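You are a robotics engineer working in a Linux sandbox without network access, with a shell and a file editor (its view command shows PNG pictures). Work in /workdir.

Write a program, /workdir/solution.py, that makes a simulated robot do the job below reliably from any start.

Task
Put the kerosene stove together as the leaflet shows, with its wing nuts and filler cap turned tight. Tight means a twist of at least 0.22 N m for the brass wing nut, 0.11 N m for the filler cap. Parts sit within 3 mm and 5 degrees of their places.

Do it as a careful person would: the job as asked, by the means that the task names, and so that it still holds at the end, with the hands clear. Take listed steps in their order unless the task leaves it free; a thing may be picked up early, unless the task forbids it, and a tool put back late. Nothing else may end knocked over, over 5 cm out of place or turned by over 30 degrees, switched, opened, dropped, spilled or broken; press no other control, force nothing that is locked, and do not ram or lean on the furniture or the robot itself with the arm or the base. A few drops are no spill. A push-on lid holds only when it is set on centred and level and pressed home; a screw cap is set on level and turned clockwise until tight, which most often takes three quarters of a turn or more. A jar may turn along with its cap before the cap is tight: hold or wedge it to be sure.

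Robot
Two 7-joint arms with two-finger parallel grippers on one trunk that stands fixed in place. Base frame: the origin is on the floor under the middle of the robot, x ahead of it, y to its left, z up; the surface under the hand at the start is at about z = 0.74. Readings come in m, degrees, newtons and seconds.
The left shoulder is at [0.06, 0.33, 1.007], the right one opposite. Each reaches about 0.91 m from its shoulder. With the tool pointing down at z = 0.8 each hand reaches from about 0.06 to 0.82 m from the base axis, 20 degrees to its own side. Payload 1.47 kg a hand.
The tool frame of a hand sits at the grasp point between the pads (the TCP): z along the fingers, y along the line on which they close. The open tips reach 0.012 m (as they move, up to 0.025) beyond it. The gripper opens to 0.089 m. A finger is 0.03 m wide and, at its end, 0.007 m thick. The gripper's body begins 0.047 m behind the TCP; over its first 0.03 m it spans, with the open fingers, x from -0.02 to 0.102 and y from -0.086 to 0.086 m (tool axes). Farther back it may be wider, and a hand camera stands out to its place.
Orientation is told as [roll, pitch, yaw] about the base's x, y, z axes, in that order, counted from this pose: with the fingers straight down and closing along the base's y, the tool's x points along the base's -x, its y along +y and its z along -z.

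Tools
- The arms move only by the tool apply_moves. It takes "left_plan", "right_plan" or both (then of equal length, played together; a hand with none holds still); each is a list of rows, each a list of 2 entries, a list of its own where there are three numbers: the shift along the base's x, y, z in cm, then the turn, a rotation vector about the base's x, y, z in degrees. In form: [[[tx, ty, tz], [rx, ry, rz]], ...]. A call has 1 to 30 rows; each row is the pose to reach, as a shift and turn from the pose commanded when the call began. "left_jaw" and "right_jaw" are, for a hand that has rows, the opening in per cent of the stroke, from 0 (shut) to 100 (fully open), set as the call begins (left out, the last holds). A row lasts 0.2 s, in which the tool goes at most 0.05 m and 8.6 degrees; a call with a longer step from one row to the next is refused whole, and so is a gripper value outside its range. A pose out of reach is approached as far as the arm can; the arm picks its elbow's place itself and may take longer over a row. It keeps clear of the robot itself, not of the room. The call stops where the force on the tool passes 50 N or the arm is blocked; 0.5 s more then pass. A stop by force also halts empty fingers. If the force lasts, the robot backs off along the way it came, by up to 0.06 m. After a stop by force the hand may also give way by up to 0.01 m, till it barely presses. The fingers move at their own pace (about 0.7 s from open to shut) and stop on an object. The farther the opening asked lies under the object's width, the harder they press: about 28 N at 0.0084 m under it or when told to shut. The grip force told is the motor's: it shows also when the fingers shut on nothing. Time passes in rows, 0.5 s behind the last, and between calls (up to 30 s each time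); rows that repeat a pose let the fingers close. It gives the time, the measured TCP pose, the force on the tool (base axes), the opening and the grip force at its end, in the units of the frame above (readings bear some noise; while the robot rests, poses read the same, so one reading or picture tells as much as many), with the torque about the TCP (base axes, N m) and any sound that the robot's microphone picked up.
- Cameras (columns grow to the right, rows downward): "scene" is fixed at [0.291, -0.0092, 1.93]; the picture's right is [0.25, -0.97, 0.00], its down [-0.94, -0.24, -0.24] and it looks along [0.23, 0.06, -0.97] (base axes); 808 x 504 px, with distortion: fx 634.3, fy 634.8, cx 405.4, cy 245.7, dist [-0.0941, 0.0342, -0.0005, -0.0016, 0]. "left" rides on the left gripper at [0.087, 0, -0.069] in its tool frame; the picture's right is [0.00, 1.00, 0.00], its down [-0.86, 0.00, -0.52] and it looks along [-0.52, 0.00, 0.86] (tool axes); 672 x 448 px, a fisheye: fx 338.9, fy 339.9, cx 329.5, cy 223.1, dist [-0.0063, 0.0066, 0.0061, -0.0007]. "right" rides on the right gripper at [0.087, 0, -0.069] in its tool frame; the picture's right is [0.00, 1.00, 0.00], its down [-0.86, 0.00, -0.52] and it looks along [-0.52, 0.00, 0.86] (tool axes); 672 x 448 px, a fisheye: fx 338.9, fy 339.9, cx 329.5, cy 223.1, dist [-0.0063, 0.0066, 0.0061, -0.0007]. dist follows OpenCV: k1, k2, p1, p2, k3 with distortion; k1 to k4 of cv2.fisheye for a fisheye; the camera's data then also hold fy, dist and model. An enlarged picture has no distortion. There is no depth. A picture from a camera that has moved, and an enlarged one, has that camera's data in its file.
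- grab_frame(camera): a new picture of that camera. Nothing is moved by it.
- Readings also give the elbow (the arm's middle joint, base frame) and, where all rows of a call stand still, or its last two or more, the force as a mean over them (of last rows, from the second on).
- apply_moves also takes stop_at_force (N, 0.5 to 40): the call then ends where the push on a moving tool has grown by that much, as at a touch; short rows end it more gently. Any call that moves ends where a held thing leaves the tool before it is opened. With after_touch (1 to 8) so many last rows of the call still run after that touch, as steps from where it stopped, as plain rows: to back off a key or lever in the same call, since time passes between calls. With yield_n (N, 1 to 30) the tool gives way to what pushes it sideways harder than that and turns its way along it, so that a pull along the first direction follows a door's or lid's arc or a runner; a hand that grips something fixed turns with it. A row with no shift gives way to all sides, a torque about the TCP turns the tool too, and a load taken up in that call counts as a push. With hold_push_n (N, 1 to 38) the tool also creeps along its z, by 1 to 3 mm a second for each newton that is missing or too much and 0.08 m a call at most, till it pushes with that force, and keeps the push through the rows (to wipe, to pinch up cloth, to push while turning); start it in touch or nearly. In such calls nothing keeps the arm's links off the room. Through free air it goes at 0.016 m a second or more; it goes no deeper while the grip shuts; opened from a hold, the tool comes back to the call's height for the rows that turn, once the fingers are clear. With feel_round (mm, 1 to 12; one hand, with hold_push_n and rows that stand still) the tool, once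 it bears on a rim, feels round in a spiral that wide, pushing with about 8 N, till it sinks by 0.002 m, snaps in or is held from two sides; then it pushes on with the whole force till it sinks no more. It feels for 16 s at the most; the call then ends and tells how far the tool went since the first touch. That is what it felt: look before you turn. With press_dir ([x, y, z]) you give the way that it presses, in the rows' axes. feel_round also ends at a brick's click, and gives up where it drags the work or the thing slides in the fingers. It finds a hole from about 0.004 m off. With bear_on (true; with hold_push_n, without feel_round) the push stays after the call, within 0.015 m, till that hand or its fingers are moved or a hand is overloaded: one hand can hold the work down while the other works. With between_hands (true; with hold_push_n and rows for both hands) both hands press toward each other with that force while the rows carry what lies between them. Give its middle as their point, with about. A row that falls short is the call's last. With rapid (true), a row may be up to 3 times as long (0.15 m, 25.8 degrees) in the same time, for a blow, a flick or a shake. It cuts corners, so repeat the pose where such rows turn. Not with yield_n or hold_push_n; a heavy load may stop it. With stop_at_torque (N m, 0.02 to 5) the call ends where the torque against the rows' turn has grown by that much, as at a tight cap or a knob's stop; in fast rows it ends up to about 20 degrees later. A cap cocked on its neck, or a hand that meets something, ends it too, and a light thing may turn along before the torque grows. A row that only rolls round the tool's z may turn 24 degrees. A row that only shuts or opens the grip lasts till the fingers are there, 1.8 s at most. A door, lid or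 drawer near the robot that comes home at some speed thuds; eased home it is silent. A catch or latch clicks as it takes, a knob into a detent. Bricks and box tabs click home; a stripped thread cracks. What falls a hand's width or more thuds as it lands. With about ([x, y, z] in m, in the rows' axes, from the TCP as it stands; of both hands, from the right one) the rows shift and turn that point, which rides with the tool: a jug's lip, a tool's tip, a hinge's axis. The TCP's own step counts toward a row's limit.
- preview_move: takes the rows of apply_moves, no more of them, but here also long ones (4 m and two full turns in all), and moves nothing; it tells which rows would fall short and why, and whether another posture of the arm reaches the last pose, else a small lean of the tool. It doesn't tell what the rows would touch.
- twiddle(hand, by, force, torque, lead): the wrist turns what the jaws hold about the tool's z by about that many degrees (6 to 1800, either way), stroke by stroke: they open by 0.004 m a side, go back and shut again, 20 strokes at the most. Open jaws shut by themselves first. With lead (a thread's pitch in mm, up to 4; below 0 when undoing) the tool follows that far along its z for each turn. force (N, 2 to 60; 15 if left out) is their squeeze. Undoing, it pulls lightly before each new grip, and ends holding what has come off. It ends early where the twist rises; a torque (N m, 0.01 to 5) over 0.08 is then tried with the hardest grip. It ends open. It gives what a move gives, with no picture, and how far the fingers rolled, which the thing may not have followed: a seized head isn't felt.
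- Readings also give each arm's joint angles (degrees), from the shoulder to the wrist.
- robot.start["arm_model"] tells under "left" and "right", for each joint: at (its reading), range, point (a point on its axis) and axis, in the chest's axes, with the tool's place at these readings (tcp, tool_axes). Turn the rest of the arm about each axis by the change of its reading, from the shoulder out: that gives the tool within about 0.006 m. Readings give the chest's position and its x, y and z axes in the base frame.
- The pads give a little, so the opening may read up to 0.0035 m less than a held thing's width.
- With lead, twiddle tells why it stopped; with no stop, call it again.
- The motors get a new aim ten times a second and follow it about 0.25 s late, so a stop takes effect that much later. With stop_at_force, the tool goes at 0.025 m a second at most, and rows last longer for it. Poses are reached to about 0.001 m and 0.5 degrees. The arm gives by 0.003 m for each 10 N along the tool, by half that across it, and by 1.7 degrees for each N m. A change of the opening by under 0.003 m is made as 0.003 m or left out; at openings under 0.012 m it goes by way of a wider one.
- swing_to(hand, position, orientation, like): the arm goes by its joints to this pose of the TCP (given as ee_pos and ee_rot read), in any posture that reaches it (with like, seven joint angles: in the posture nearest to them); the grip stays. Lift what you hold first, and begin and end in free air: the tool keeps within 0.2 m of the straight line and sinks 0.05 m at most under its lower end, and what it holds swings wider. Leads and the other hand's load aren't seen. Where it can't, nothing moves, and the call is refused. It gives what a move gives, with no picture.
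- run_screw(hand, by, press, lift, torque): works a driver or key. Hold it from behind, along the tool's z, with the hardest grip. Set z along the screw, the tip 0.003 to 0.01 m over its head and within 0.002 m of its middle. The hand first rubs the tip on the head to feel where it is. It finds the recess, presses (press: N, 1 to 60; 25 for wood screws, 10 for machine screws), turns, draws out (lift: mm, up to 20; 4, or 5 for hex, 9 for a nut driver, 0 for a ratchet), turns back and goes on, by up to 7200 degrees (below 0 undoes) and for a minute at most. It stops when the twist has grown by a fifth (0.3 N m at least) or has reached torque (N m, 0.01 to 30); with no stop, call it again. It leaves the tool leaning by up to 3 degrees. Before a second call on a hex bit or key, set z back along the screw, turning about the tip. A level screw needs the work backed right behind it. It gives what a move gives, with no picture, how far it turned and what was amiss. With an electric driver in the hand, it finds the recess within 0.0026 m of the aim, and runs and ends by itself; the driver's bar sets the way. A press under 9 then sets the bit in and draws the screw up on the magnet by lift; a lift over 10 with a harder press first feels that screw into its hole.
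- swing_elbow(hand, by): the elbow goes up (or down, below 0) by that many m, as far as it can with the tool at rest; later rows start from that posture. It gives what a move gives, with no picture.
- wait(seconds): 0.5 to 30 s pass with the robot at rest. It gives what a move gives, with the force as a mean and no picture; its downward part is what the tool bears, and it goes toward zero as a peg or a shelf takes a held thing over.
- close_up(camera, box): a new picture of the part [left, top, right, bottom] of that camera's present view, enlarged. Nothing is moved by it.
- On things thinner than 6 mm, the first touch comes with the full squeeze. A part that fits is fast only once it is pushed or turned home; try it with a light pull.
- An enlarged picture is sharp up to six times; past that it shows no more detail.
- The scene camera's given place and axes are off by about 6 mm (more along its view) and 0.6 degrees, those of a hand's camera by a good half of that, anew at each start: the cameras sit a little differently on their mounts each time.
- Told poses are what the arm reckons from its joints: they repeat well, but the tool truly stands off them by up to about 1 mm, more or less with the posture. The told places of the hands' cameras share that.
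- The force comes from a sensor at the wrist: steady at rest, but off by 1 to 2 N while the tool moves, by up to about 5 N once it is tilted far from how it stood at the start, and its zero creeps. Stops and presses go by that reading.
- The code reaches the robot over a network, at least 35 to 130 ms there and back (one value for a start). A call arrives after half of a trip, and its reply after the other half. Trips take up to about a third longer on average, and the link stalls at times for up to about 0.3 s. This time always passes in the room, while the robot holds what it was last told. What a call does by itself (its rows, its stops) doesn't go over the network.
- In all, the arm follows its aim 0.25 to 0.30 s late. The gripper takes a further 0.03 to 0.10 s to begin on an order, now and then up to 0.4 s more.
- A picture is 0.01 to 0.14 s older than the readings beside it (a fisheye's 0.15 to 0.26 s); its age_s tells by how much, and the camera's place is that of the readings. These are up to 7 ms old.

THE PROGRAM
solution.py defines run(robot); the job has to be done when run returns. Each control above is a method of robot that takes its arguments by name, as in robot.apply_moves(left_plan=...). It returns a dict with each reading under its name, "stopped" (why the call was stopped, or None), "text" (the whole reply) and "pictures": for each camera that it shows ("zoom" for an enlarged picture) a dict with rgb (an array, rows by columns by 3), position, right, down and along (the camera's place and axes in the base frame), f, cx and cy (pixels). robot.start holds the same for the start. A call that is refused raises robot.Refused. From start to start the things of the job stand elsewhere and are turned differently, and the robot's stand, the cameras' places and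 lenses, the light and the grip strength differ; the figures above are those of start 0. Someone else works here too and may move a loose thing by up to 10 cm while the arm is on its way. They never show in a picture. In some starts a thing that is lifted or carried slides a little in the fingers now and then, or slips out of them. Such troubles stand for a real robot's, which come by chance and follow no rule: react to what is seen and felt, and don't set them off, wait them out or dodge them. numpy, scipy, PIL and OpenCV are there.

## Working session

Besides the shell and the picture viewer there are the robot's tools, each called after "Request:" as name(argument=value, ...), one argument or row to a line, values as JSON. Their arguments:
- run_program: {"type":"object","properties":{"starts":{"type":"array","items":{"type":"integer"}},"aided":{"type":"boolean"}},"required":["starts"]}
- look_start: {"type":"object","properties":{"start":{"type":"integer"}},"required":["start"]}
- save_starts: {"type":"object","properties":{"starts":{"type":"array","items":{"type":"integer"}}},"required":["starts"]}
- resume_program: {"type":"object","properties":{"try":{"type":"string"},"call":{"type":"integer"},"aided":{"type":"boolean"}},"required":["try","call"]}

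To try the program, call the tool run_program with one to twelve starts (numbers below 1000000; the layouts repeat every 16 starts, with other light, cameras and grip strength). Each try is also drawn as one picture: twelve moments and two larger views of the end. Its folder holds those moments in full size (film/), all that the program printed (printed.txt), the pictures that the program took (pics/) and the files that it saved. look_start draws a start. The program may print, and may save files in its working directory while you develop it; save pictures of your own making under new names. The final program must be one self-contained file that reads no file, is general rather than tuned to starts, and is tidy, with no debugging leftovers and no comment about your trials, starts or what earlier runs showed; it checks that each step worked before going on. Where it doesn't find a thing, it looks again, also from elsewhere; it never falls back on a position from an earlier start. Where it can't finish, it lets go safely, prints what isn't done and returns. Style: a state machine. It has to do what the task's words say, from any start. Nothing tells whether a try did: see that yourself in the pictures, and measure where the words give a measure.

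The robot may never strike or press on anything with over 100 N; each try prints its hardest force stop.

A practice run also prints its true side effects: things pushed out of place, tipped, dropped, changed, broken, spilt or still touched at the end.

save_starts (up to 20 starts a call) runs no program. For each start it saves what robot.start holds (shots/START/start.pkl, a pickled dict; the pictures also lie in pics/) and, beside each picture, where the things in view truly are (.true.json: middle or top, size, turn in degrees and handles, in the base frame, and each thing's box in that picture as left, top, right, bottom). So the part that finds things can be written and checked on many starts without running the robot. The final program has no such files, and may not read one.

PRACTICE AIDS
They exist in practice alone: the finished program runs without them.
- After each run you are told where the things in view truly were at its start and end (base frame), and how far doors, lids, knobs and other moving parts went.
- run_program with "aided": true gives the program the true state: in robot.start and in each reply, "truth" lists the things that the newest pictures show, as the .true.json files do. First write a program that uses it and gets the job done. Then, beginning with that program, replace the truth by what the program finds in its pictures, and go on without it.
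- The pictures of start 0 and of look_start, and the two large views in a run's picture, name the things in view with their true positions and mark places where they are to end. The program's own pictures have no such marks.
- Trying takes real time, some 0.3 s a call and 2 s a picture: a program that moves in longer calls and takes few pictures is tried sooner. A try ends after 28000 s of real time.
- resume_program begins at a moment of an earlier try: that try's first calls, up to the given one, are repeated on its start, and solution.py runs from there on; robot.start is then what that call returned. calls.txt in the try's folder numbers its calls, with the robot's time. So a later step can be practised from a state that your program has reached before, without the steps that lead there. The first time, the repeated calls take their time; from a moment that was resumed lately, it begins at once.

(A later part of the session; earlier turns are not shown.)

```bash
cd /workdir && ls -la . src dev && wc -l src/*.py dev/*.py && cat dev/build.sh && cat src/a_geometry.py
```

```text
.:
total 88
drwxr-xr-x  9 agent agent  4096 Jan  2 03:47 .
drwxr-xr-x 22 root  root   4096 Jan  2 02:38 ..
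drwxr-xr-x  2 agent agent  4096 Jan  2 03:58 dev
drwxr-xr-x  2 agent agent  4096 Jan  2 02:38 pics
drwxr-xr-x 27 agent agent  4096 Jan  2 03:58 runs
drwxr-xr-x 18 agent agent  4096 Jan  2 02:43 shots
-rw-r--r--  1 agent agent 52989 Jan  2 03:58 solution.py
drwxr-xr-x  2 agent agent  4096 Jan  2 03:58 src
drwxr-xr-x  3 agent agent  4096 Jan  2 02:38 start0
drwxr-xr-x  2 agent agent  4096 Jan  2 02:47 v

dev:
total 160
drwxr-xr-x 2 agent agent  4096 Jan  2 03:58 .
drwxr-xr-x 9 agent agent  4096 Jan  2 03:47 ..
-rw-r--r-- 1 agent agent  2471 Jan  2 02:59 ba.py
-rwxr-xr-x 1 agent agent   133 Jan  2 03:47 build.sh
-rw-r--r-- 1 agent agent  2063 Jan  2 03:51 col.py
-rw-r--r-- 1 agent agent  1190 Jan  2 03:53 det.py
-rw-r--r-- 1 agent agent   440 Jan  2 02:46 e1.py
-rw-r--r-- 1 agent agent   332 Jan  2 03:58 e10.py
-rw-r--r-- 1 agent agent  1508 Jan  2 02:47 e2.py
-rw-r--r-- 1 agent agent  1058 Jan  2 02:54 e3.py
-rw-r--r-- 1 agent agent  1716 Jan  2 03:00 e4.py
-rw-r--r-- 1 agent agent   728 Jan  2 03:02 e5.py
-rw-r--r-- 1 agent agent   376 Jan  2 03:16 e6.py
-rw-r--r-- 1 agent agent  1274 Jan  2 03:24 e7.py
-rw-r--r-- 1 agent agent  1344 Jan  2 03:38 e8.py
-rw-r--r-- 1 agent agent   975 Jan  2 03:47 e9.py
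-rw-r--r-- 1 agent agent   380 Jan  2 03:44 gv.py
-rw-r--r-- 1 agent agent  2374 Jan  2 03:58 hooks.py
-rw-r--r-- 1 agent agent  1434 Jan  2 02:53 kin.py
-rw-r--r-- 1 agent agent  1022 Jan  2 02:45 lay.py
-rw-r--r-- 1 agent agent 50283 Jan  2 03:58 lib.py
-rw-r--r-- 1 agent agent   712 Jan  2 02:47 mont.py
-rw-r--r-- 1 agent agent   241 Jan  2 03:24 pk.py
-rw-r--r-- 1 agent agent  1248 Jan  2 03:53 sv.py
-rw-r--r-- 1 agent agent   935 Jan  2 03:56 t.py
-rw-r--r-- 1 agent agent  2521 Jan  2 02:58 vis.py
-rw-r--r-- 1 agent agent  5645 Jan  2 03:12 xlib.py

src:
total 72
drwxr-xr-x 2 agent agent  4096 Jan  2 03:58 .
drwxr-xr-x 9 agent agent  4096 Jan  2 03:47 ..
-rw-r--r-- 1 agent agent  9589 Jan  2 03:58 a_geometry.py
-rw-r--r-- 1 agent agent  6377 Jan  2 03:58 b_parts.py
-rw-r--r-- 1 agent agent 17019 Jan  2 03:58 c_vision.py
-rw-r--r-- 1 agent agent  8633 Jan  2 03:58 d_arm.py
-rw-r--r-- 1 agent agent  5382 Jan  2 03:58 e_bench.py
-rw-r--r-- 1 agent agent  3283 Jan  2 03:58 f_task.py
   241 src/a_geometry.py
   126 src/b_parts.py
   330 src/c_vision.py
   167 src/d_arm.py
   112 src/e_bench.py
    83 src/f_task.py
    34 dev/ba.py
    39 dev/col.py
    24 dev/det.py
    11 dev/e1.py
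     7 dev/e10.py
    26 dev/e2.py
    22 dev/e3.py
    29 dev/e4.py
    16 dev/e5.py
     8 dev/e6.py
    22 dev/e7.py
    27 dev/e8.py
    17 dev/e9.py
    10 dev/gv.py
    35 dev/hooks.py
    28 dev/kin.py
    18 dev/lay.py
  1059 dev/lib.py
    14 dev/mont.py
     7 dev/pk.py
    28 dev/sv.py
    19 dev/t.py
    46 dev/vis.py
    77 dev/xlib.py
  2682 total
#!/bin/bash
# build.sh extra.py : library + experiment
cd /workdir
cat src/[a-y]_*.py > dev/lib.py
cat dev/lib.py "$@" > solution.py
"""Puts the kerosene stove together with a two-armed robot.

The hand cameras find every part by its colour and then fit its edges to a model of it. A small planner
chooses hand, grip and path. A state machine works through the leaflet and checks each step before the next.
Lengths are in metres (in the shape tables in millimetres), angles in degrees, poses are 4 x 4 matrices.
"""
import functools
import itertools
import math
from dataclasses import dataclass

import cv2
import numpy as np
from scipy.spatial.transform import Rotation

MM = 0.001
TABLE = 0.74


class Trouble(Exception):
    """A step did not work out; the text says why."""


# ---------------------------------------------------------------------------------------------- geometry

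def frame(position=(0, 0, 0), roll=0.0, pitch=0.0, yaw=0.0):
    """The pose, or the stack of poses, at a position and turned about the base's x, y and z in that order."""
    angles = np.stack(np.broadcast_arrays(roll, pitch, yaw), -1)
    shape = np.broadcast_shapes(angles.shape, np.shape(position))[:-1]
    pose = np.zeros(shape + (4, 4))
    turns = Rotation.from_euler("xyz", angles.reshape(-1, 3), degrees=True).as_matrix()
    pose[..., :3, :3] = turns.reshape(angles.shape + (3,))
    pose[..., :3, 3] = position
    pose[..., 3, 3] = 1
    return pose


def twist(vector):
    """The pose that shifts by vector[:3] and turns by the rotation vector vector[3:]."""
    pose = np.eye(4)
    pose[:3, :3] = cv2.Rodrigues(np.radians(np.asarray(vector[3:], float)))[0]
    pose[:3, 3] = vector[:3]
    return pose


def shifted(pose, x=0.0, y=0.0, z=0.0):
    """The pose moved along the base's axes."""
    return frame((x, y, z)) @ pose


def carry(pose, points):
    return points @ np.swapaxes(pose[..., :3, :3], -1, -2) + pose[..., None, :3, 3]


def step_between(start, end):
    """The shift and the rotation vector, in the base's axes, that lead from one pose to another."""
    turn = Rotation.from_matrix(end[..., :3, :3] @ np.swapaxes(start[..., :3, :3], -1, -2))
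    return end[..., :3, 3] - start[..., :3, 3], turn.as_rotvec(degrees=True)


def length(vectors):
    return np.linalg.norm(vectors, axis=-1)


def unit(vectors):
    return vectors / np.maximum(length(vectors), 1e-12)[..., None]


def dot(a, b):
    return (a * b).sum(-1)


def wrap(angle, period=360.0):
    return (angle + period / 2) % period - period / 2


def bearing(vector):
    return np.degrees(np.arctan2(vector[..., 1], vector[..., 0]))


def polar(radius, angle):
    return radius * math.cos(math.radians(angle)), radius * math.sin(math.radians(angle))


def lean(pose):
    """The angle between a pose's z axis and the base's."""
    return math.degrees(math.acos(np.clip(pose[2, 2], -1, 1)))


inverse = np.linalg.inv
FINGERS_DOWN = frame(pitch=180)


def tool_pose(position, roll=0.0, pitch=0.0, yaw=0.0):
    return frame(position, roll, pitch, yaw) @ FINGERS_DOWN


def tool_angles(pose):
    return Rotation.from_matrix((pose @ FINGERS_DOWN)[..., :3, :3]).as_euler("xyz", degrees=True)


def span(low, high, step):
    return np.linspace(low, high, max(2, math.ceil(abs(high - low) / step) + 1))


class Tube:
    """An upright hollow or solid cylinder."""

    def __init__(self, outer, inner, low, high, at=(0, 0)):
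        self.outer, self.inner, self.low, self.high = np.array([outer, inner, low, high]) * MM
        self.at = np.array(at) * MM

    def distance(self, points):
        radius = np.hypot(points[..., 0] - self.at[0], points[..., 1] - self.at[1])
        across = np.maximum(radius - self.outer, self.inner - radius) if self.inner else radius - self.outer
        along = np.maximum(points[..., 2] - self.high, self.low - points[..., 2])
        return np.hypot(np.maximum(across, 0), np.maximum(along, 0)) + np.minimum(np.maximum(across, along), 0)

    def hides(self, points, rays, reach):
        """Whether the rays that leave the points meet the tube within their reach."""
        flat, way = points[:, :2] - self.at, rays[:, :2]
        square = np.maximum(dot(way, way), 1e-12)
        nearest = -dot(flat, way) / square
        miss = dot(flat, flat) - nearest ** 2 * square
        outer = np.sqrt(np.maximum((self.outer - 0.3 * MM) ** 2 - miss, 0) / square)
        inner = np.sqrt(np.maximum((self.inner + 0.3 * MM) ** 2 - miss, 0) / square) * (self.inner > 0)
        rise = np.where(np.abs(rays[:, 2]) < 1e-9, 1e-9, rays[:, 2])
        levels = (np.array([[self.low + 0.2 * MM], [self.high - 0.2 * MM]]) - points[:, 2]) / rise
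        first, last = np.maximum(levels.min(0), MM), np.minimum(levels.max(0), reach)
        return ((np.minimum(last, nearest - inner) > np.maximum(first, nearest - outer))
                | (np.minimum(last, nearest + outer) > np.maximum(first, nearest + inner)))

    def skin(self, step):
        rings = [(self.outer, z) for z in span(self.low, self.high, step)]
        rings += [(r, z) for r in span(self.inner, self.outer, step)[:-1] for z in (self.low, self.high)]
        return np.array([(*(self.at + polar(r, angle)), z) for r, z in rings
                         for angle in np.linspace(0, 360, int(6.3 * r / step) + 6, endpoint=False)])


class Box:
    """A box given by its extents, turned about z."""

    def __init__(self, xs, ys, zs, yaw=0):
        extents = np.sort(np.array([xs, ys, zs]) * MM)
        self.half = (extents[:, 1] - extents[:, 0]) / 2
        self.pose = frame(yaw=yaw) @ frame(extents.mean(1))

    def local(self, points):
        return (points - self.pose[:3, 3]) @ self.pose[:3, :3]

    def distance(self, points):
        beyond = np.abs(self.local(points)) - self.half
        return length(np.maximum(beyond, 0)) + np.minimum(beyond.max(-1), 0)

    def hides(self, points, rays, reach):
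        start, way = self.local(points), rays @ self.pose[:3, :3]
        way = np.where(np.abs(way) < 1e-9, 1e-9, way)
        walls = np.stack([(sign * (self.half - 0.3 * MM) - start) / way for sign in (-1, 1)])
        return np.minimum(walls.max(0).min(1), reach) > np.maximum(walls.min(0).max(1), MM)

    def skin(self, step):
        grid = np.array(list(itertools.product(*(span(-half, half, step) for half in self.half))))
        return carry(self.pose, grid[(np.abs(grid) > self.half - 1e-9).any(1)])


def circle(radius, z, at=(0, 0)):
    """An edge, as sample points with their tangents."""
    angles = np.linspace(0, 2 * np.pi, int(16 + 1.2 * radius), endpoint=False)
    cos, sin = np.cos(angles), np.sin(angles)
    points = np.stack([at[0] + radius * cos, at[1] + radius * sin, z + 0 * cos], 1) * MM
    return np.hstack([points, np.stack([-sin, cos, 0 * cos], 1)])


def polyline(*corners, yaw=0, step=3.0):
    """An edge, as sample points with their tangents."""
    corners = carry(frame(yaw=yaw), np.array(corners, float))
    return np.array([np.r_[(a + (b - a) * share) * MM, unit(b - a)] for a, b in zip(corners, corners[1:])
                     for count in [math.ceil(length(b - a) / step)] for share in (np.arange(count) + 0.5) / count])


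class Flank:
    """The side of a cylinder or cone, whose outline depends on where it is seen from."""

    def __init__(self, radii, heights, at=(0, 0)):
        shares = np.linspace(0, 1, 4 + int(abs(heights[1] - heights[0]) / 4))[:, None]
        self.radii = (radii[0] + (radii[1] - radii[0]) * shares) * MM
        self.heights = (heights[0] + (heights[1] - heights[0]) * shares) * MM
        self.slope = (radii[1] - radii[0]) / (heights[1] - heights[0])
        self.at = np.array(at) * MM

    def outline(self, eye):
        offset = eye[:2] - self.at
        cosine = (self.radii[0, 0] + self.slope * (eye[2] - self.heights[0, 0])) / max(length(offset), 1e-9)
        if abs(cosine) > 0.9:
            return np.zeros((0, 6))
        edges = []
        for side in (-1, 1):
            out = np.array(polar(1, bearing(offset) + side * math.degrees(math.acos(cosine))))
            tangent = np.tile(unit(np.r_[self.slope * out, 1]), (len(self.radii), 1))
            edges.append(np.hstack([self.at + self.radii * out, self.heights, tangent]))
        return np.vstack(edges)


class Shape:
    """Solids, for what a thing fills and hides, and edges, for what a camera sees of it."""

    def __init__(self, solids, edges=(), flanks=(), step=7 * MM):
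        self.solids, self.flanks = solids, flanks
        self.edges = np.vstack([np.zeros((0, 6)), *edges])
        self.skin = np.vstack([solid.skin(step) for solid in solids])
        self.radius = length(self.skin[:, :2]).max()
        self.bounds = self.skin.min(0), self.skin.max(0)


@dataclass(eq=False)
class Thing:
    kind: str
    shape: Shape
    pose: np.ndarray

    @property
    def position(self):
        return self.pose[:3, 3]

    def at(self, pose):
        return Thing(self.kind, self.shape, pose)

    def distance(self, points, within=0.05):
        """How far the points are from the thing, told up to a limit."""
        local = (points - self.position) @ self.pose[:3, :3]
        near = ((local > self.shape.bounds[0] - within) & (local < self.shape.bounds[1] + within)).all(-1)
        distances = np.full(near.shape, within)
        if near.any():
            local = local[near]
            distances[near] = np.minimum(within, np.min([solid.distance(local) for solid in self.shape.solids], 0))
        return distances

    def hides(self, points, eye):
        local = carry(inverse(self.pose), np.vstack([eye, points]))
        rays = local[0] - local[1:]
        return np.any([solid.hides(local[1:], unit(rays), length(rays)) for solid in self.shape.solids], 0)
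```

```bash
cd /workdir && cat src/b_parts.py src/c_vision.py
```

```text
# ------------------------------------------------------------------------------------------------- parts

WICK_TUBES = [polar(34, angle) for angle in range(0, 360, 60)]
POSTS = [polar(96, angle) for angle in (90, 210, 330)]
NECK = polar(93, -90)
GAUGE_TUBE = polar(94.5, 30)
RACK_HOLES = [(x, 0) for x in range(-90, 103, 32)]
BARS = range(0, 360, 72)


def sleeve(outer, height):
    return Shape([Tube(outer, outer - 3, 0, height)],
                 [circle(outer, height), circle(outer - 3, height), circle(outer, 0)],
                 [Flank((outer, outer), (4, height - 4))])


def wing(yaw):
    profile = [(5.5, 9), (7.5, 15), (10, 17.5), (13, 18), (16, 16.5), (17, 13), (15, 8.5), (7.5, 3)]
    return [polyline(*[(x, y, z) for x, z in profile], yaw=yaw, step=1.5) for y in (-1.7, 1.7)]


SHAPES = {
    "tank": Shape(
        [Tube(114, 0, 0, 60), Tube(36, 0, 60, 91), Tube(64, 41, 91, 98.2), Tube(53.9, 48.8, 98, 106.2),
         Tube(27, 0, 91, 98.2), Tube(19, 0, 98, 110.2), Tube(10.4, 8.7, 60, 76.2, NECK),
         Tube(6.6, 4.4, 60, 84.2, GAUGE_TUBE)]
        + [Tube(7.3, 5.3, 60, 101.2, at) for at in WICK_TUBES]
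        + [tube for at in POSTS for tube in (Tube(7, 0, 60, 190, at), Tube(3, 0, 190, 211, at))],
        [circle(19, 110.2), circle(22.05, 98.2), circle(27, 98.2), circle(41, 98.2), circle(48.8, 106.2),
         circle(53.9, 106.2), circle(64, 98.2)]
        + [circle(radius, 101.2, at) for at in WICK_TUBES for radius in (5.3, 7.3)]
        + [circle(radius, 76.2, NECK) for radius in (8.7, 10.4)]
        + [circle(radius, 84.2, GAUGE_TUBE) for radius in (4.4, 6.6)]
        + [edge for at in POSTS for edge in (circle(7, 190, at), circle(2.2, 211, at))],
        [flank for at in POSTS for flank in (Flank((7, 7), (110, 186), at), Flank((3, 3), (193, 209), at))]),
    "rack": Shape(
        [Box((-120, 120), (-25, 25), (0, 32))],
        [polyline((-120, -25, z), (120, -25, z), (120, 25, z), (-120, 25, z), (-120, -25, z)) for z in (0, 32)]),
    "wick": Shape([Tube(4, 0, 0, 60)], [circle(4, 60), circle(4, 51), circle(4, 0)], [Flank((4, 4), (2, 58))]),
    "dipstick": Shape(
        [Tube(3, 0, 0, 33.5), Tube(7.5, 0, 33.5, 51)],
        [circle(1.5, 0), circle(5.5, 51), circle(5.5, 33.5)],
        [Flank((3, 3), (3, 32)), Flank((7.5, 7.5), (36.5, 48))], step=4 * MM),
    "cap": Shape([Tube(15.2, 0, 0, 17)], [circle(15.2, 0), circle(15, 16.8)], [Flank((15.2, 15.2), (2, 14))]),
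    "narrow sleeve": sleeve(26, 68),
    "wide sleeve": sleeve(46, 78),
    "chimney": sleeve(60, 84),
    "spreader": Shape([Tube(22, 0, 0, 6), Tube(28, 0, 6, 9), Tube(7.5, 0, 9, 28)],
                      [circle(28, 9), circle(28, 6)], [Flank((7.5, 7.5), (16, 25))]),
    "plate": Shape(
        [Tube(120.5, 62.2, 0, 2.5), Tube(120.5, 117.5, 0, 12)],
        [circle(120.5, 12), circle(117.5, 12), circle(120.5, 0), circle(62.2, 2.5)]
        + [circle(4, 2.5, at) for at in POSTS]),
    "nut": Shape(
        [Tube(7, 3.15, 0, 9), Box((6, 17), (-1.7, 1.7), (7, 17)), Box((6, 17), (-1.7, 1.7), (7, 17), 180)],
        [circle(7.5, 0), circle(6.5, 9), circle(3.15, 9), *wing(0), *wing(180)],
        [Flank((7.4, 6.6), (1, 8))], step=4 * MM),
    "pan ring": Shape(
        [Tube(60, 54, 0, 6), Tube(72, 54, 6, 10)]
        + [box for yaw in BARS for box in (Box((34, 101), (-3, 3), (29, 41), yaw),
                                           Box((56, 70), (-3, 3), (10, 29), yaw))],
        [circle(72, 10), circle(54, 10)]
        + [polyline((36, y, z), (99, y, z), yaw=yaw, step=5) for yaw in BARS for y in (-3, 3) for z in (29, 41)]),
}


def fingertip(opening):
    """How far the fingertips reach beyond the TCP; the fingers swing on links."""
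    return math.sqrt(0.055 ** 2 - (0.035465 - (0.089 - opening) / 2) ** 2) - 0.030039


def hand_shape(opening, shapes={}):
    """The hand with its camera, in the tool frame."""
    half, tip = round(opening / 2 / MM, 1), round(fingertip(opening) / MM, 1)
    if half not in shapes:
        fingers = [box for side in (-1, 1) for box in (
            Box((-15, 15), (side * half, side * (half + 7)), (tip - 42, tip)),
            Box((-11, 11), (side * (half + 7), side * (half + 13.5)), (tip - 42, tip - 9)),
            Box((-15, 15), (side * (half - 10), side * (half + 19)), (tip - 58, tip - 38)),
            Box((-8, 8), (side * half, side * min(half + 50, 87)), (-95, tip - 52)))]
        body = [Box((-28, 32), (-51, 51), (-150, -45)), Box((-58, -28), (-20, 20), (-120, -80)),
                Box((92, 112), (-18, 18), (-102, -62)), Box((70, 92), (-18, 18), (-102, -74)),
                Box((30, 80), (-5, 5), (-135, -100)), Tube(48, 0, -290, -150)]
        shape = Shape(fingers + body, step=22 * MM)
        shape.skin = np.vstack([shape.skin] + [box.skin(6 * MM) for box in fingers[0::4] + fingers[1::4]])
        shape.solids = fingers + body[:1]
        shapes[half] = shape
    return shapes[half]


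@dataclass
class Grip:
    """A way to hold a part: the tool's pose in the part's frame, the part's width there, the opening to come with."""
    pose: np.ndarray
    width: float
    opening: float
    cost: float = 0.0


def pinches(point, depth, width, opening, pitches=(0, 10, -10, 20, -20, 30, -30), base=np.eye(4), cost=0.0):
    """Grips on a point, closing along y, with the lowest corner of the fingertips depth under it (all in mm)."""
    grips = []
    for pitch, yaw in itertools.product(pitches, (0, 180)):
        cos, sin = polar(1, abs(pitch))
        inward = min(15, depth / max(2 * sin, 1e-9))
        upward = (depth - inward * sin) / cos
        pad = np.array([np.sign(pitch) * (inward - 15), 0, fingertip(width * MM) / MM - upward])
        pose = base @ tool_pose(np.array(point) * MM, 0, pitch, yaw) @ frame(-pad * MM)
        grips.append(Grip(pose, width * MM, opening * MM, cost + abs(pitch) / 10))
    return grips


GRIPS = {
    "wick": pinches((0, 0, 56), 10, 8, 22, (0, 10, -10, 20, -20)),
    "cap": pinches((0, 0, 11), 7, 30.4, 46, (0,)),
    "narrow sleeve": pinches((0, 0, 58), 12, 52, 70),
    "spreader": pinches((0, 0, 22), 9, 15, 34),
    "wide sleeve": pinches((0, 43.2, 73), 7, 5.7, 24),
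    "chimney": pinches((0, 57.5, 79), 7, 5, 24),
    "plate": pinches((0, -90.5, 2), 1.5, 60, 72, (0,)),
    "nut": pinches((0, 0, 5), 3, 14.5, 28, (0,)),
    "pan ring": pinches((50, 0, 36), 9, 6, 26),
    "rack": pinches((0, 0, 24), 12, 50, 68),
}


# ------------------------------------------------------------------------------------------------ vision

class View:
    """A picture, with the pose of its camera and of the hand that carries it."""

    def __init__(self, picture, hand, mount, white):
        axes = np.array([picture["right"], picture["down"], picture["along"]]).T
        self.told = frame(picture["position"])
        self.told[:3, :3] = Rotation.from_matrix(axes).as_matrix()
        self.pose = self.told @ mount
        self.hand, self.white = hand, white
        self.focal = np.array([picture["f"], picture.get("fy", picture["f"])])
        self.centre = np.array([picture["cx"], picture["cy"]])
        self.fisheye = np.array(picture["dist"]) if picture.get("model") == "fisheye" else None
        self.rgb = picture["rgb"]
        self.size = np.array(self.rgb.shape[1::-1])
        self.tones = cv2.GaussianBlur(np.sqrt(self.rgb.astype(np.float32) / 255), (0, 0), 0.8)

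    @property
    def eye(self):
        return self.pose[:3, 3]

    def open_field(self):
        """1 where the picture shows the room, 0 where the hand or the lens's rim is in the way."""
        field = (cv2.blur(self.rgb.max(2), (5, 5)) > 3).astype(np.uint8)
        for solid in self.hand.shape.solids:
            pixels = self.project(carry(self.hand.pose, solid.skin(0.02)))
            cv2.fillConvexPoly(field, cv2.convexHull(np.clip(pixels, -3000, 3000).astype(np.int32)), 0)
        return cv2.erode(field, np.ones((9, 9), np.uint8), borderValue=0).astype(np.float32)

    def pixels(self, seen):
        """Where points given in the camera's frame lie in the picture."""
        if self.fisheye is None:
            return seen[..., :2] / np.maximum(seen[..., 2:], 1e-6) * self.focal + self.centre
        aside = np.maximum(length(seen[..., :2]), 1e-12)
        angle = np.arctan2(aside, seen[..., 2])
        angle = angle * np.polyval([*self.fisheye[::-1], 1], np.minimum(angle, 1.3) ** 2)
        return seen[..., :2] * (angle / aside)[..., None] * self.focal + self.centre

    def project(self, points):
        return self.pixels((points - self.eye) @ self.pose[:3, :3])

    def inside(self, pixels, border=2):
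        return ((pixels > border) & (pixels < self.size - 1 - border)).all(-1)

    @staticmethod
    def sample(image, pixels):
        return cv2.remap(image, pixels.astype(np.float32), None, cv2.INTER_LINEAR)

    def visible_edges(self, thing, others):
        """The thing's edge points and tangents, in its own frame, that nothing hides from this camera."""
        eye = carry(inverse(thing.pose), self.eye[None])[0]
        edges = np.vstack([thing.shape.edges] + [flank.outline(eye) for flank in thing.shape.flanks])
        edges = edges[self.inside(self.project(carry(thing.pose, edges[:, :3])))]
        for blocker in (thing, self.hand, *others):
            edges = edges[~blocker.hides(carry(thing.pose, edges[:, :3]), self.eye)]
        return edges

    def trace(self, placed, edges, reach):
        """Looks across each edge point, up to reach to either side, for the picture's own edge."""
        seen = carry(placed, edges[:, :3])
        pixels = self.pixels(seen)
        along = unit(self.pixels(carry(placed, edges[:, :3] + 0.1 * MM * edges[:, 3:])) - pixels)
        normals = along[:, ::-1] * (1, -1)
        scale = self.focal[0] / np.median(length(seen))
        wide = max(2.0, reach * scale)
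        steps = np.arange(-math.ceil(wide) - 1.5, math.ceil(wide) + 1.6, 0.5)
        lines = pixels[:, None] + steps[:, None] * normals[:, None]
        profile = sum(self.sample(self.tones, lines + aside * along[:, None]) for aside in (-1.5, 0, 1.5)) / 3
        contrast, steps = length(profile[:, 4:] - profile[:, :-4]), steps[2:-2]
        before, here, after = contrast[:, :-2], contrast[:, 1:-1], contrast[:, 2:]
        peaks = np.where((here > before) & (here >= after), np.sqrt(here), 0)
        best = np.arange(len(edges)), np.argmax(peaks * np.exp(-(steps[1:-1] / wide) ** 2), 1)
        bend = np.minimum(before[best] - 2 * here[best] + after[best], -1e-6)
        offsets = steps[1:-1][best[1]] + 0.25 * (before[best] - after[best]) / bend
        found = (peaks[best] ** 2 > 0.025) & self.inside(pixels, wide + 3)
        return pixels + offsets[:, None] * normals, normals, found, scale


@dataclass
class Match:
    """How well a fitted model lies on the picture: the share and the number of its edge points that do."""
    share: float
    count: int


def solve(thing, views, others, place, spread, reaches):
    """Fits parameters so that the thing's edges fall on those of the views.

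    place(x) gives the thing's pose in each camera's frame, spread how far each parameter may be from zero,
    reaches how far from the model an edge is looked for in each round.
    """
    spread = np.array(spread, float)
    x = np.zeros(len(spread))
    match = Match(0.0, 0)
    for reach in reaches:
        traced, total = [], 0
        for index, (view, placed) in enumerate(zip(views, place(x * spread))):
            edges = view.visible_edges(thing.at(view.pose @ placed), others)
            if len(edges):
                pixels, normals, found, scale = view.trace(placed, edges, reach)
                noise = max(0.5, 0.15 * MM * scale)
                traced.append((index, edges[found, :3], pixels[found], normals[found] / noise))
                total += len(edges)

        def misfit(trial):
            poses = place(trial * spread)
            return np.concatenate([np.zeros(0)] + [dot(views[index].pixels(carry(poses[index], points)) - pixels, normals)
                                                   for index, points, pixels, normals in traced])

        errors = misfit(x)
        slopes = np.stack([(misfit(x + 0.01 * axis) - errors) / 0.01 for axis in np.eye(len(x))], 1)
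        change = np.zeros(len(x))
        for tolerance in np.geomspace(max(1.0, 4 * reach / MM), 1.0, 6):
            weights = 0.25 / (1 + ((errors + slopes @ change) / tolerance) ** 2) ** 1.5
            change = -np.linalg.solve(slopes.T * weights @ slopes + np.eye(len(x)), slopes.T * weights @ errors + x)
        x += change
        count = int((np.abs(misfit(x)) < 2).sum())
        match = Match(count / max(total, 1), count)
    return x * spread, match


ON_TABLE = (10 * MM, 10 * MM, 0.1 * MM, 0.05, 0.05, 10)
FINE = np.array([2, 1.2, 0.7, 0.5]) * MM


def fit(thing, views, others=(), spread=ON_TABLE, about=None, reaches=FINE):
    """The thing's pose as the views show it, free by spread along and about the axes of the frame about."""
    about = frame(thing.position) if about is None else about
    rest = inverse(about) @ thing.pose
    cameras = [inverse(view.pose) @ about for view in views]
    x, match = solve(thing, views, others, lambda x: [camera @ twist(x) @ rest for camera in cameras],
                     spread, reaches)
    return about @ twist(x) @ rest, match


def fit_mount(thing, views, others, mount):
    """The way a hand's camera sits on its mount, from views of one thing from several sides."""
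    about = frame(thing.position)
    rest = inverse(about) @ thing.pose

    def place(x):
        pose, seat = about @ twist(x[:6]) @ rest, mount @ twist(x[6:12])
        return [inverse(view.told @ seat @ twist(play)) @ pose for view, play in zip(views, x[12:].reshape(-1, 6))]

    spread = [10 * MM, 10 * MM, 0.3 * MM, 0.03, 0.03, 5] + [3 * MM] * 3 + [0.5] * 3
    spread += ([0.2 * MM] * 3 + [0.03] * 3) * len(views)
    x, match = solve(thing, views, others, place, spread, np.array([4, 3, 2, 1.2, 0.7, 0.5]) * MM)
    return about @ twist(x[:6]) @ rest, mount @ twist(x[6:12]), match


def ramp(values, low, high):
    return np.clip((values - low) / (high - low), 0, 1)


COLOURS = {
    "green": lambda red, blue, light: ramp(-red, 0.1, 0.3),
    "red": lambda red, blue, light: ramp(red, 0.4, 0.65),
    "brass": lambda red, blue, light: ramp(-blue, 0.12, 0.45) * ramp(-red, -0.5, -0.35),
    "wood": lambda red, blue, light: ramp(red, 0.04, 0.11) * ramp(-blue, 0.0, 0.08) * ramp(-red, -0.45, -0.35),
    "black": lambda red, blue, light: ramp(-light, 0.4, 0.9) * ramp(-np.abs(red), -0.3, -0.15),
    "table": lambda red, blue, light: (ramp(-np.abs(red), -0.17, -0.1) * ramp(-np.abs(blue), -0.16, -0.08)
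                                       * ramp(light, -0.8, -0.55)),
}


@dataclass
class Looks:
    """How a part shows from above: round edges and a coloured band at one level (all in mm)."""
    level: float
    circles: tuple = ()
    colour: str = None
    band: tuple = (0, 0)
    half_length: float = 0
    symmetry: float = 0


LOOKS = {
    "tank": Looks(98, (27, 41, 64), symmetry=360),
    "plate": Looks(7, (62, 120), "green", (66, 116), symmetry=120),
    "pan ring": Looks(10, (54, 72), "black", (56, 70), symmetry=72),
    "chimney": Looks(84, (57, 60)),
    "wide sleeve": Looks(78, (43, 46)),
    "narrow sleeve": Looks(68, (23, 26)),
    "spreader": Looks(9, (28,), "brass", (0, 26)),
    "rack": Looks(28, (), "wood", (0, 23), half_length=97, symmetry=180),
    "cap": Looks(17, (15,), "red", (0, 14)),
    "dipstick": Looks(8, (), "red", (0, 7), symmetry=360),
    "nut": Looks(9, (), "brass", (0, 8), symmetry=180),
}
CELL = 2 * MM


def table_colour(views):
    """The colour that one camera gives to the bare table."""
    points = np.array(list(itertools.product(span(0.3, 0.8, 0.01), span(-0.45, 0.45, 0.01), [TABLE])))
    colours = np.vstack([view.sample(view.rgb, pixels[view.inside(pixels)][None])[0]
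                         for view in views for pixels in [view.project(points)]]) + 4.0
    ratio = colours[:, 1] / colours[:, 0]
    plain = colours[(ratio > 0.72) & (ratio < 1.15)]
    return np.median(plain[plain[:, 1] > np.percentile(plain[:, 1], 35)], 0)


def coloured(rgb, white, colour):
    """How much each pixel has the colour, from 0 to 1, judged against the table's."""
    red, green, blue = np.moveaxis(np.log((rgb + np.float32(4)) / white.astype(np.float32)), -1, 0)
    return COLOURS[colour](red - green, blue - green, green)


def from_above(views, window, level):
    """For each view, the window of a level plane as it shows from straight above, and the weight of each cell."""
    cells = np.stack(np.meshgrid(*(np.arange(low, high, CELL) for low, high in zip(*window)), [TABLE + level],
                                 indexing="ij"), -1)[:, :, 0].astype(np.float32)
    for view in views:
        pixels = view.project(cells)
        weight = view.sample(view.open_field, pixels) * (view.focal[0] / length(cells - view.eye) ** 2) ** 2
        if weight.any():
            shrink = max(0.3, 0.4 * CELL * view.focal[0] / (view.eye[2] - TABLE - level))
            yield view, view.sample(cv2.GaussianBlur(view.rgb, (0, 0), shrink), pixels), weight.astype(np.float32)


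def votes(looks, views, window):
    """How much each cell of the window looks like the part's middle, and the best turn of a long part there."""
    sums, total = 0, 1e-3
    for view, rgb, weight in from_above(views, window, looks.level * MM):
        tones = np.sqrt(rgb / np.float32(255))
        down, right = (cv2.Sobel(tones, -1, dx, 1 - dx) / 8 for dx in (0, 1))
        strength = dot(down, down) + dot(right, right) + 0.02 ** 2
        layers = [(dot(down, down) - dot(right, right)) / strength, 2 * dot(down, right) / strength,
                  coloured(rgb, view.white, looks.colour) if looks.colour else 0 * weight]
        sums, total = sums + np.array(layers) * weight, total + weight
    if np.isscalar(sums):
        return np.zeros((1, 1)), np.zeros((1, 1))
    layers = (sums / total).astype(np.float32)
    extent = int((max([*looks.circles, looks.band[1]]) + looks.half_length + 16) * MM / CELL)
    x, y = np.mgrid[-extent:extent + 1, -extent:extent + 1] * CELL / MM

    def spread(layer, kernel):
        return cv2.filter2D(layer, -1, kernel.astype(np.float32), borderType=cv2.BORDER_CONSTANT)

    parts, turns = [], np.zeros(layers[0].shape)
    if looks.circles:
        rings = sum(np.exp(-((np.hypot(x, y) - radius) / 1.5) ** 2) for radius in looks.circles)
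        angle = 2 * np.arctan2(y, x)
        parts.append(spread(layers[0], rings * np.cos(angle) / rings.sum())
                     + spread(layers[1], rings * np.sin(angle) / rings.sum()))
    if looks.colour:
        yaws, scores = np.arange(0, 180 if looks.half_length else 1, 4), []
        for cos, sin in (polar(1, yaw) for yaw in yaws):
            radius = np.hypot(np.maximum(np.abs(x * cos + y * sin) - looks.half_length, 0), y * cos - x * sin)
            band = (radius >= looks.band[0]) & (radius <= looks.band[1])
            rim = (radius > looks.band[1] + 5) & (radius < looks.band[1] + 14)
            scores.append(spread(layers[2], band / band.sum() - rim / rim.sum()))
        parts.append(np.max(scores, 0))
        turns = yaws[np.argmax(scores, 0)]
    return np.prod(np.maximum(parts, 0), 0) ** (1 / len(parts)), turns


def resting(kind):
    """The pose of a part that lies on the table, relative to the spot under the middle that it is found by."""
    if kind == "dipstick":
        return frame((0, 0, 7.8 * MM), pitch=83) @ frame((0, 0, -42.25 * MM))
    return np.eye(4)


def best_turn(thing, spot, views, yaws):
    """The turn about the spot at which the thing's edges lie on the most contrast."""
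    rest = inverse(spot) @ thing.pose
    above = carry(inverse(thing.pose), thing.position[None] + (0, 0, 9))[0]
    edges = np.vstack([thing.shape.edges] + [flank.outline(above) for flank in thing.shape.flanks])
    poses, score = spot @ frame(yaw=yaws) @ rest, 0
    for view in views:
        pixels = view.project(carry(poses, edges[:, :3]))
        along = unit(view.project(carry(poses, edges[:, :3] + 0.1 * MM * edges[:, 3:])) - pixels)
        reach = max(1.2, 0.8 * MM * view.focal[0] / length(thing.position - view.eye))
        across, lengthwise = (length(view.sample(view.tones, pixels + way) - view.sample(view.tones, pixels - way))
                              for way in (reach * along[..., ::-1] * (1, -1), reach * along))
        clear = view.sample(view.open_field, pixels)
        score = score + (clear * (np.minimum(across, 0.25) - np.minimum(lengthwise, 0.25))).mean(1)
    return poses[np.argmax(score)]


def clearest(views, point, others, count=3):
    """The views that show the point best."""
    def sharpness(view):
        pixel = view.project(point[None])
        hidden = any(thing.hides(point[None], view.eye)[0] for thing in others)
        shown = view.inside(pixel, 15)[0] and view.sample(view.open_field, pixel[None])[0, 0] > 0.5 and not hidden
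        return shown * view.focal[0] * (view.eye[2] - point[2]) / length(view.eye - point) ** 2
    return sorted((view for view in views if sharpness(view) > 0), key=sharpness, reverse=True)[:count]


def search(kind, views, others, window, count=1):
    """The likeliest things of a kind that stand or lie within the window, best first, each with its score."""
    looks, shape = LOOKS[kind], SHAPES[kind]
    border = int((shape.radius + 0.015) / CELL)
    window = np.array(window) + np.array([[-1], [1]]) * border * CELL
    scores, turns = votes(looks, views, window)
    scores[:border] = scores[-border:] = scores[:, :border] = scores[:, -border:] = 0
    found = []
    for _ in range(count + 6):
        cell = np.unravel_index(np.argmax(scores), scores.shape)
        vote = float(scores[cell])
        if vote < 0.06 or (len(found) >= count and vote < 0.6 * found[count - 1][0]):
            break
        cv2.circle(scores, (int(cell[1]), int(cell[0])), int(max(0.022, 0.6 * shape.radius) / CELL), 0, -1)
        spot = frame((*(window[0] + CELL * np.array(cell)), TABLE), yaw=turns[cell])
        thing = Thing(kind, shape, spot @ resting(kind))
        near = [other for other in others if length(other.position - thing.position) < 0.45]
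        chosen = clearest(views, spot[:3, 3] + (0, 0, looks.level * MM), near)
        if not chosen or any(other.distance(spot[None, :3, 3] + (0, 0, 2 * MM))[0] < 2 * MM for other in near):
            continue
        if looks.symmetry and not looks.half_length:
            thing.pose = best_turn(thing, spot, chosen, np.arange(0, looks.symmetry, 1.5))
        thing.pose, match = fit_on_table(thing, chosen, near, np.r_[np.clip(shape.radius / 15, 2 * MM, 8 * MM), 3 * MM, FINE])
        if any(other.distance(carry(thing.pose, shape.skin)).min() < -4 * MM for other in near):
            continue
        found = sorted(found + [(vote * math.sqrt(match.share), thing)], key=lambda entry: -entry[0])
    return found[:count]


def fit_on_table(thing, views, others, reaches=FINE):
    """The pose of a thing that rests on the table."""
    if thing.kind != "dipstick":
        return fit(thing, views, others, reaches=reaches)
    head = frame(carry(thing.pose, np.array([[0, 0, 42.25 * MM]]))[0], yaw=bearing(thing.pose[:3, 2]))
    return fit(thing, views, others, (5 * MM, 5 * MM, 0.2 * MM, 0.01, 1.5, 10), head, reaches)
```

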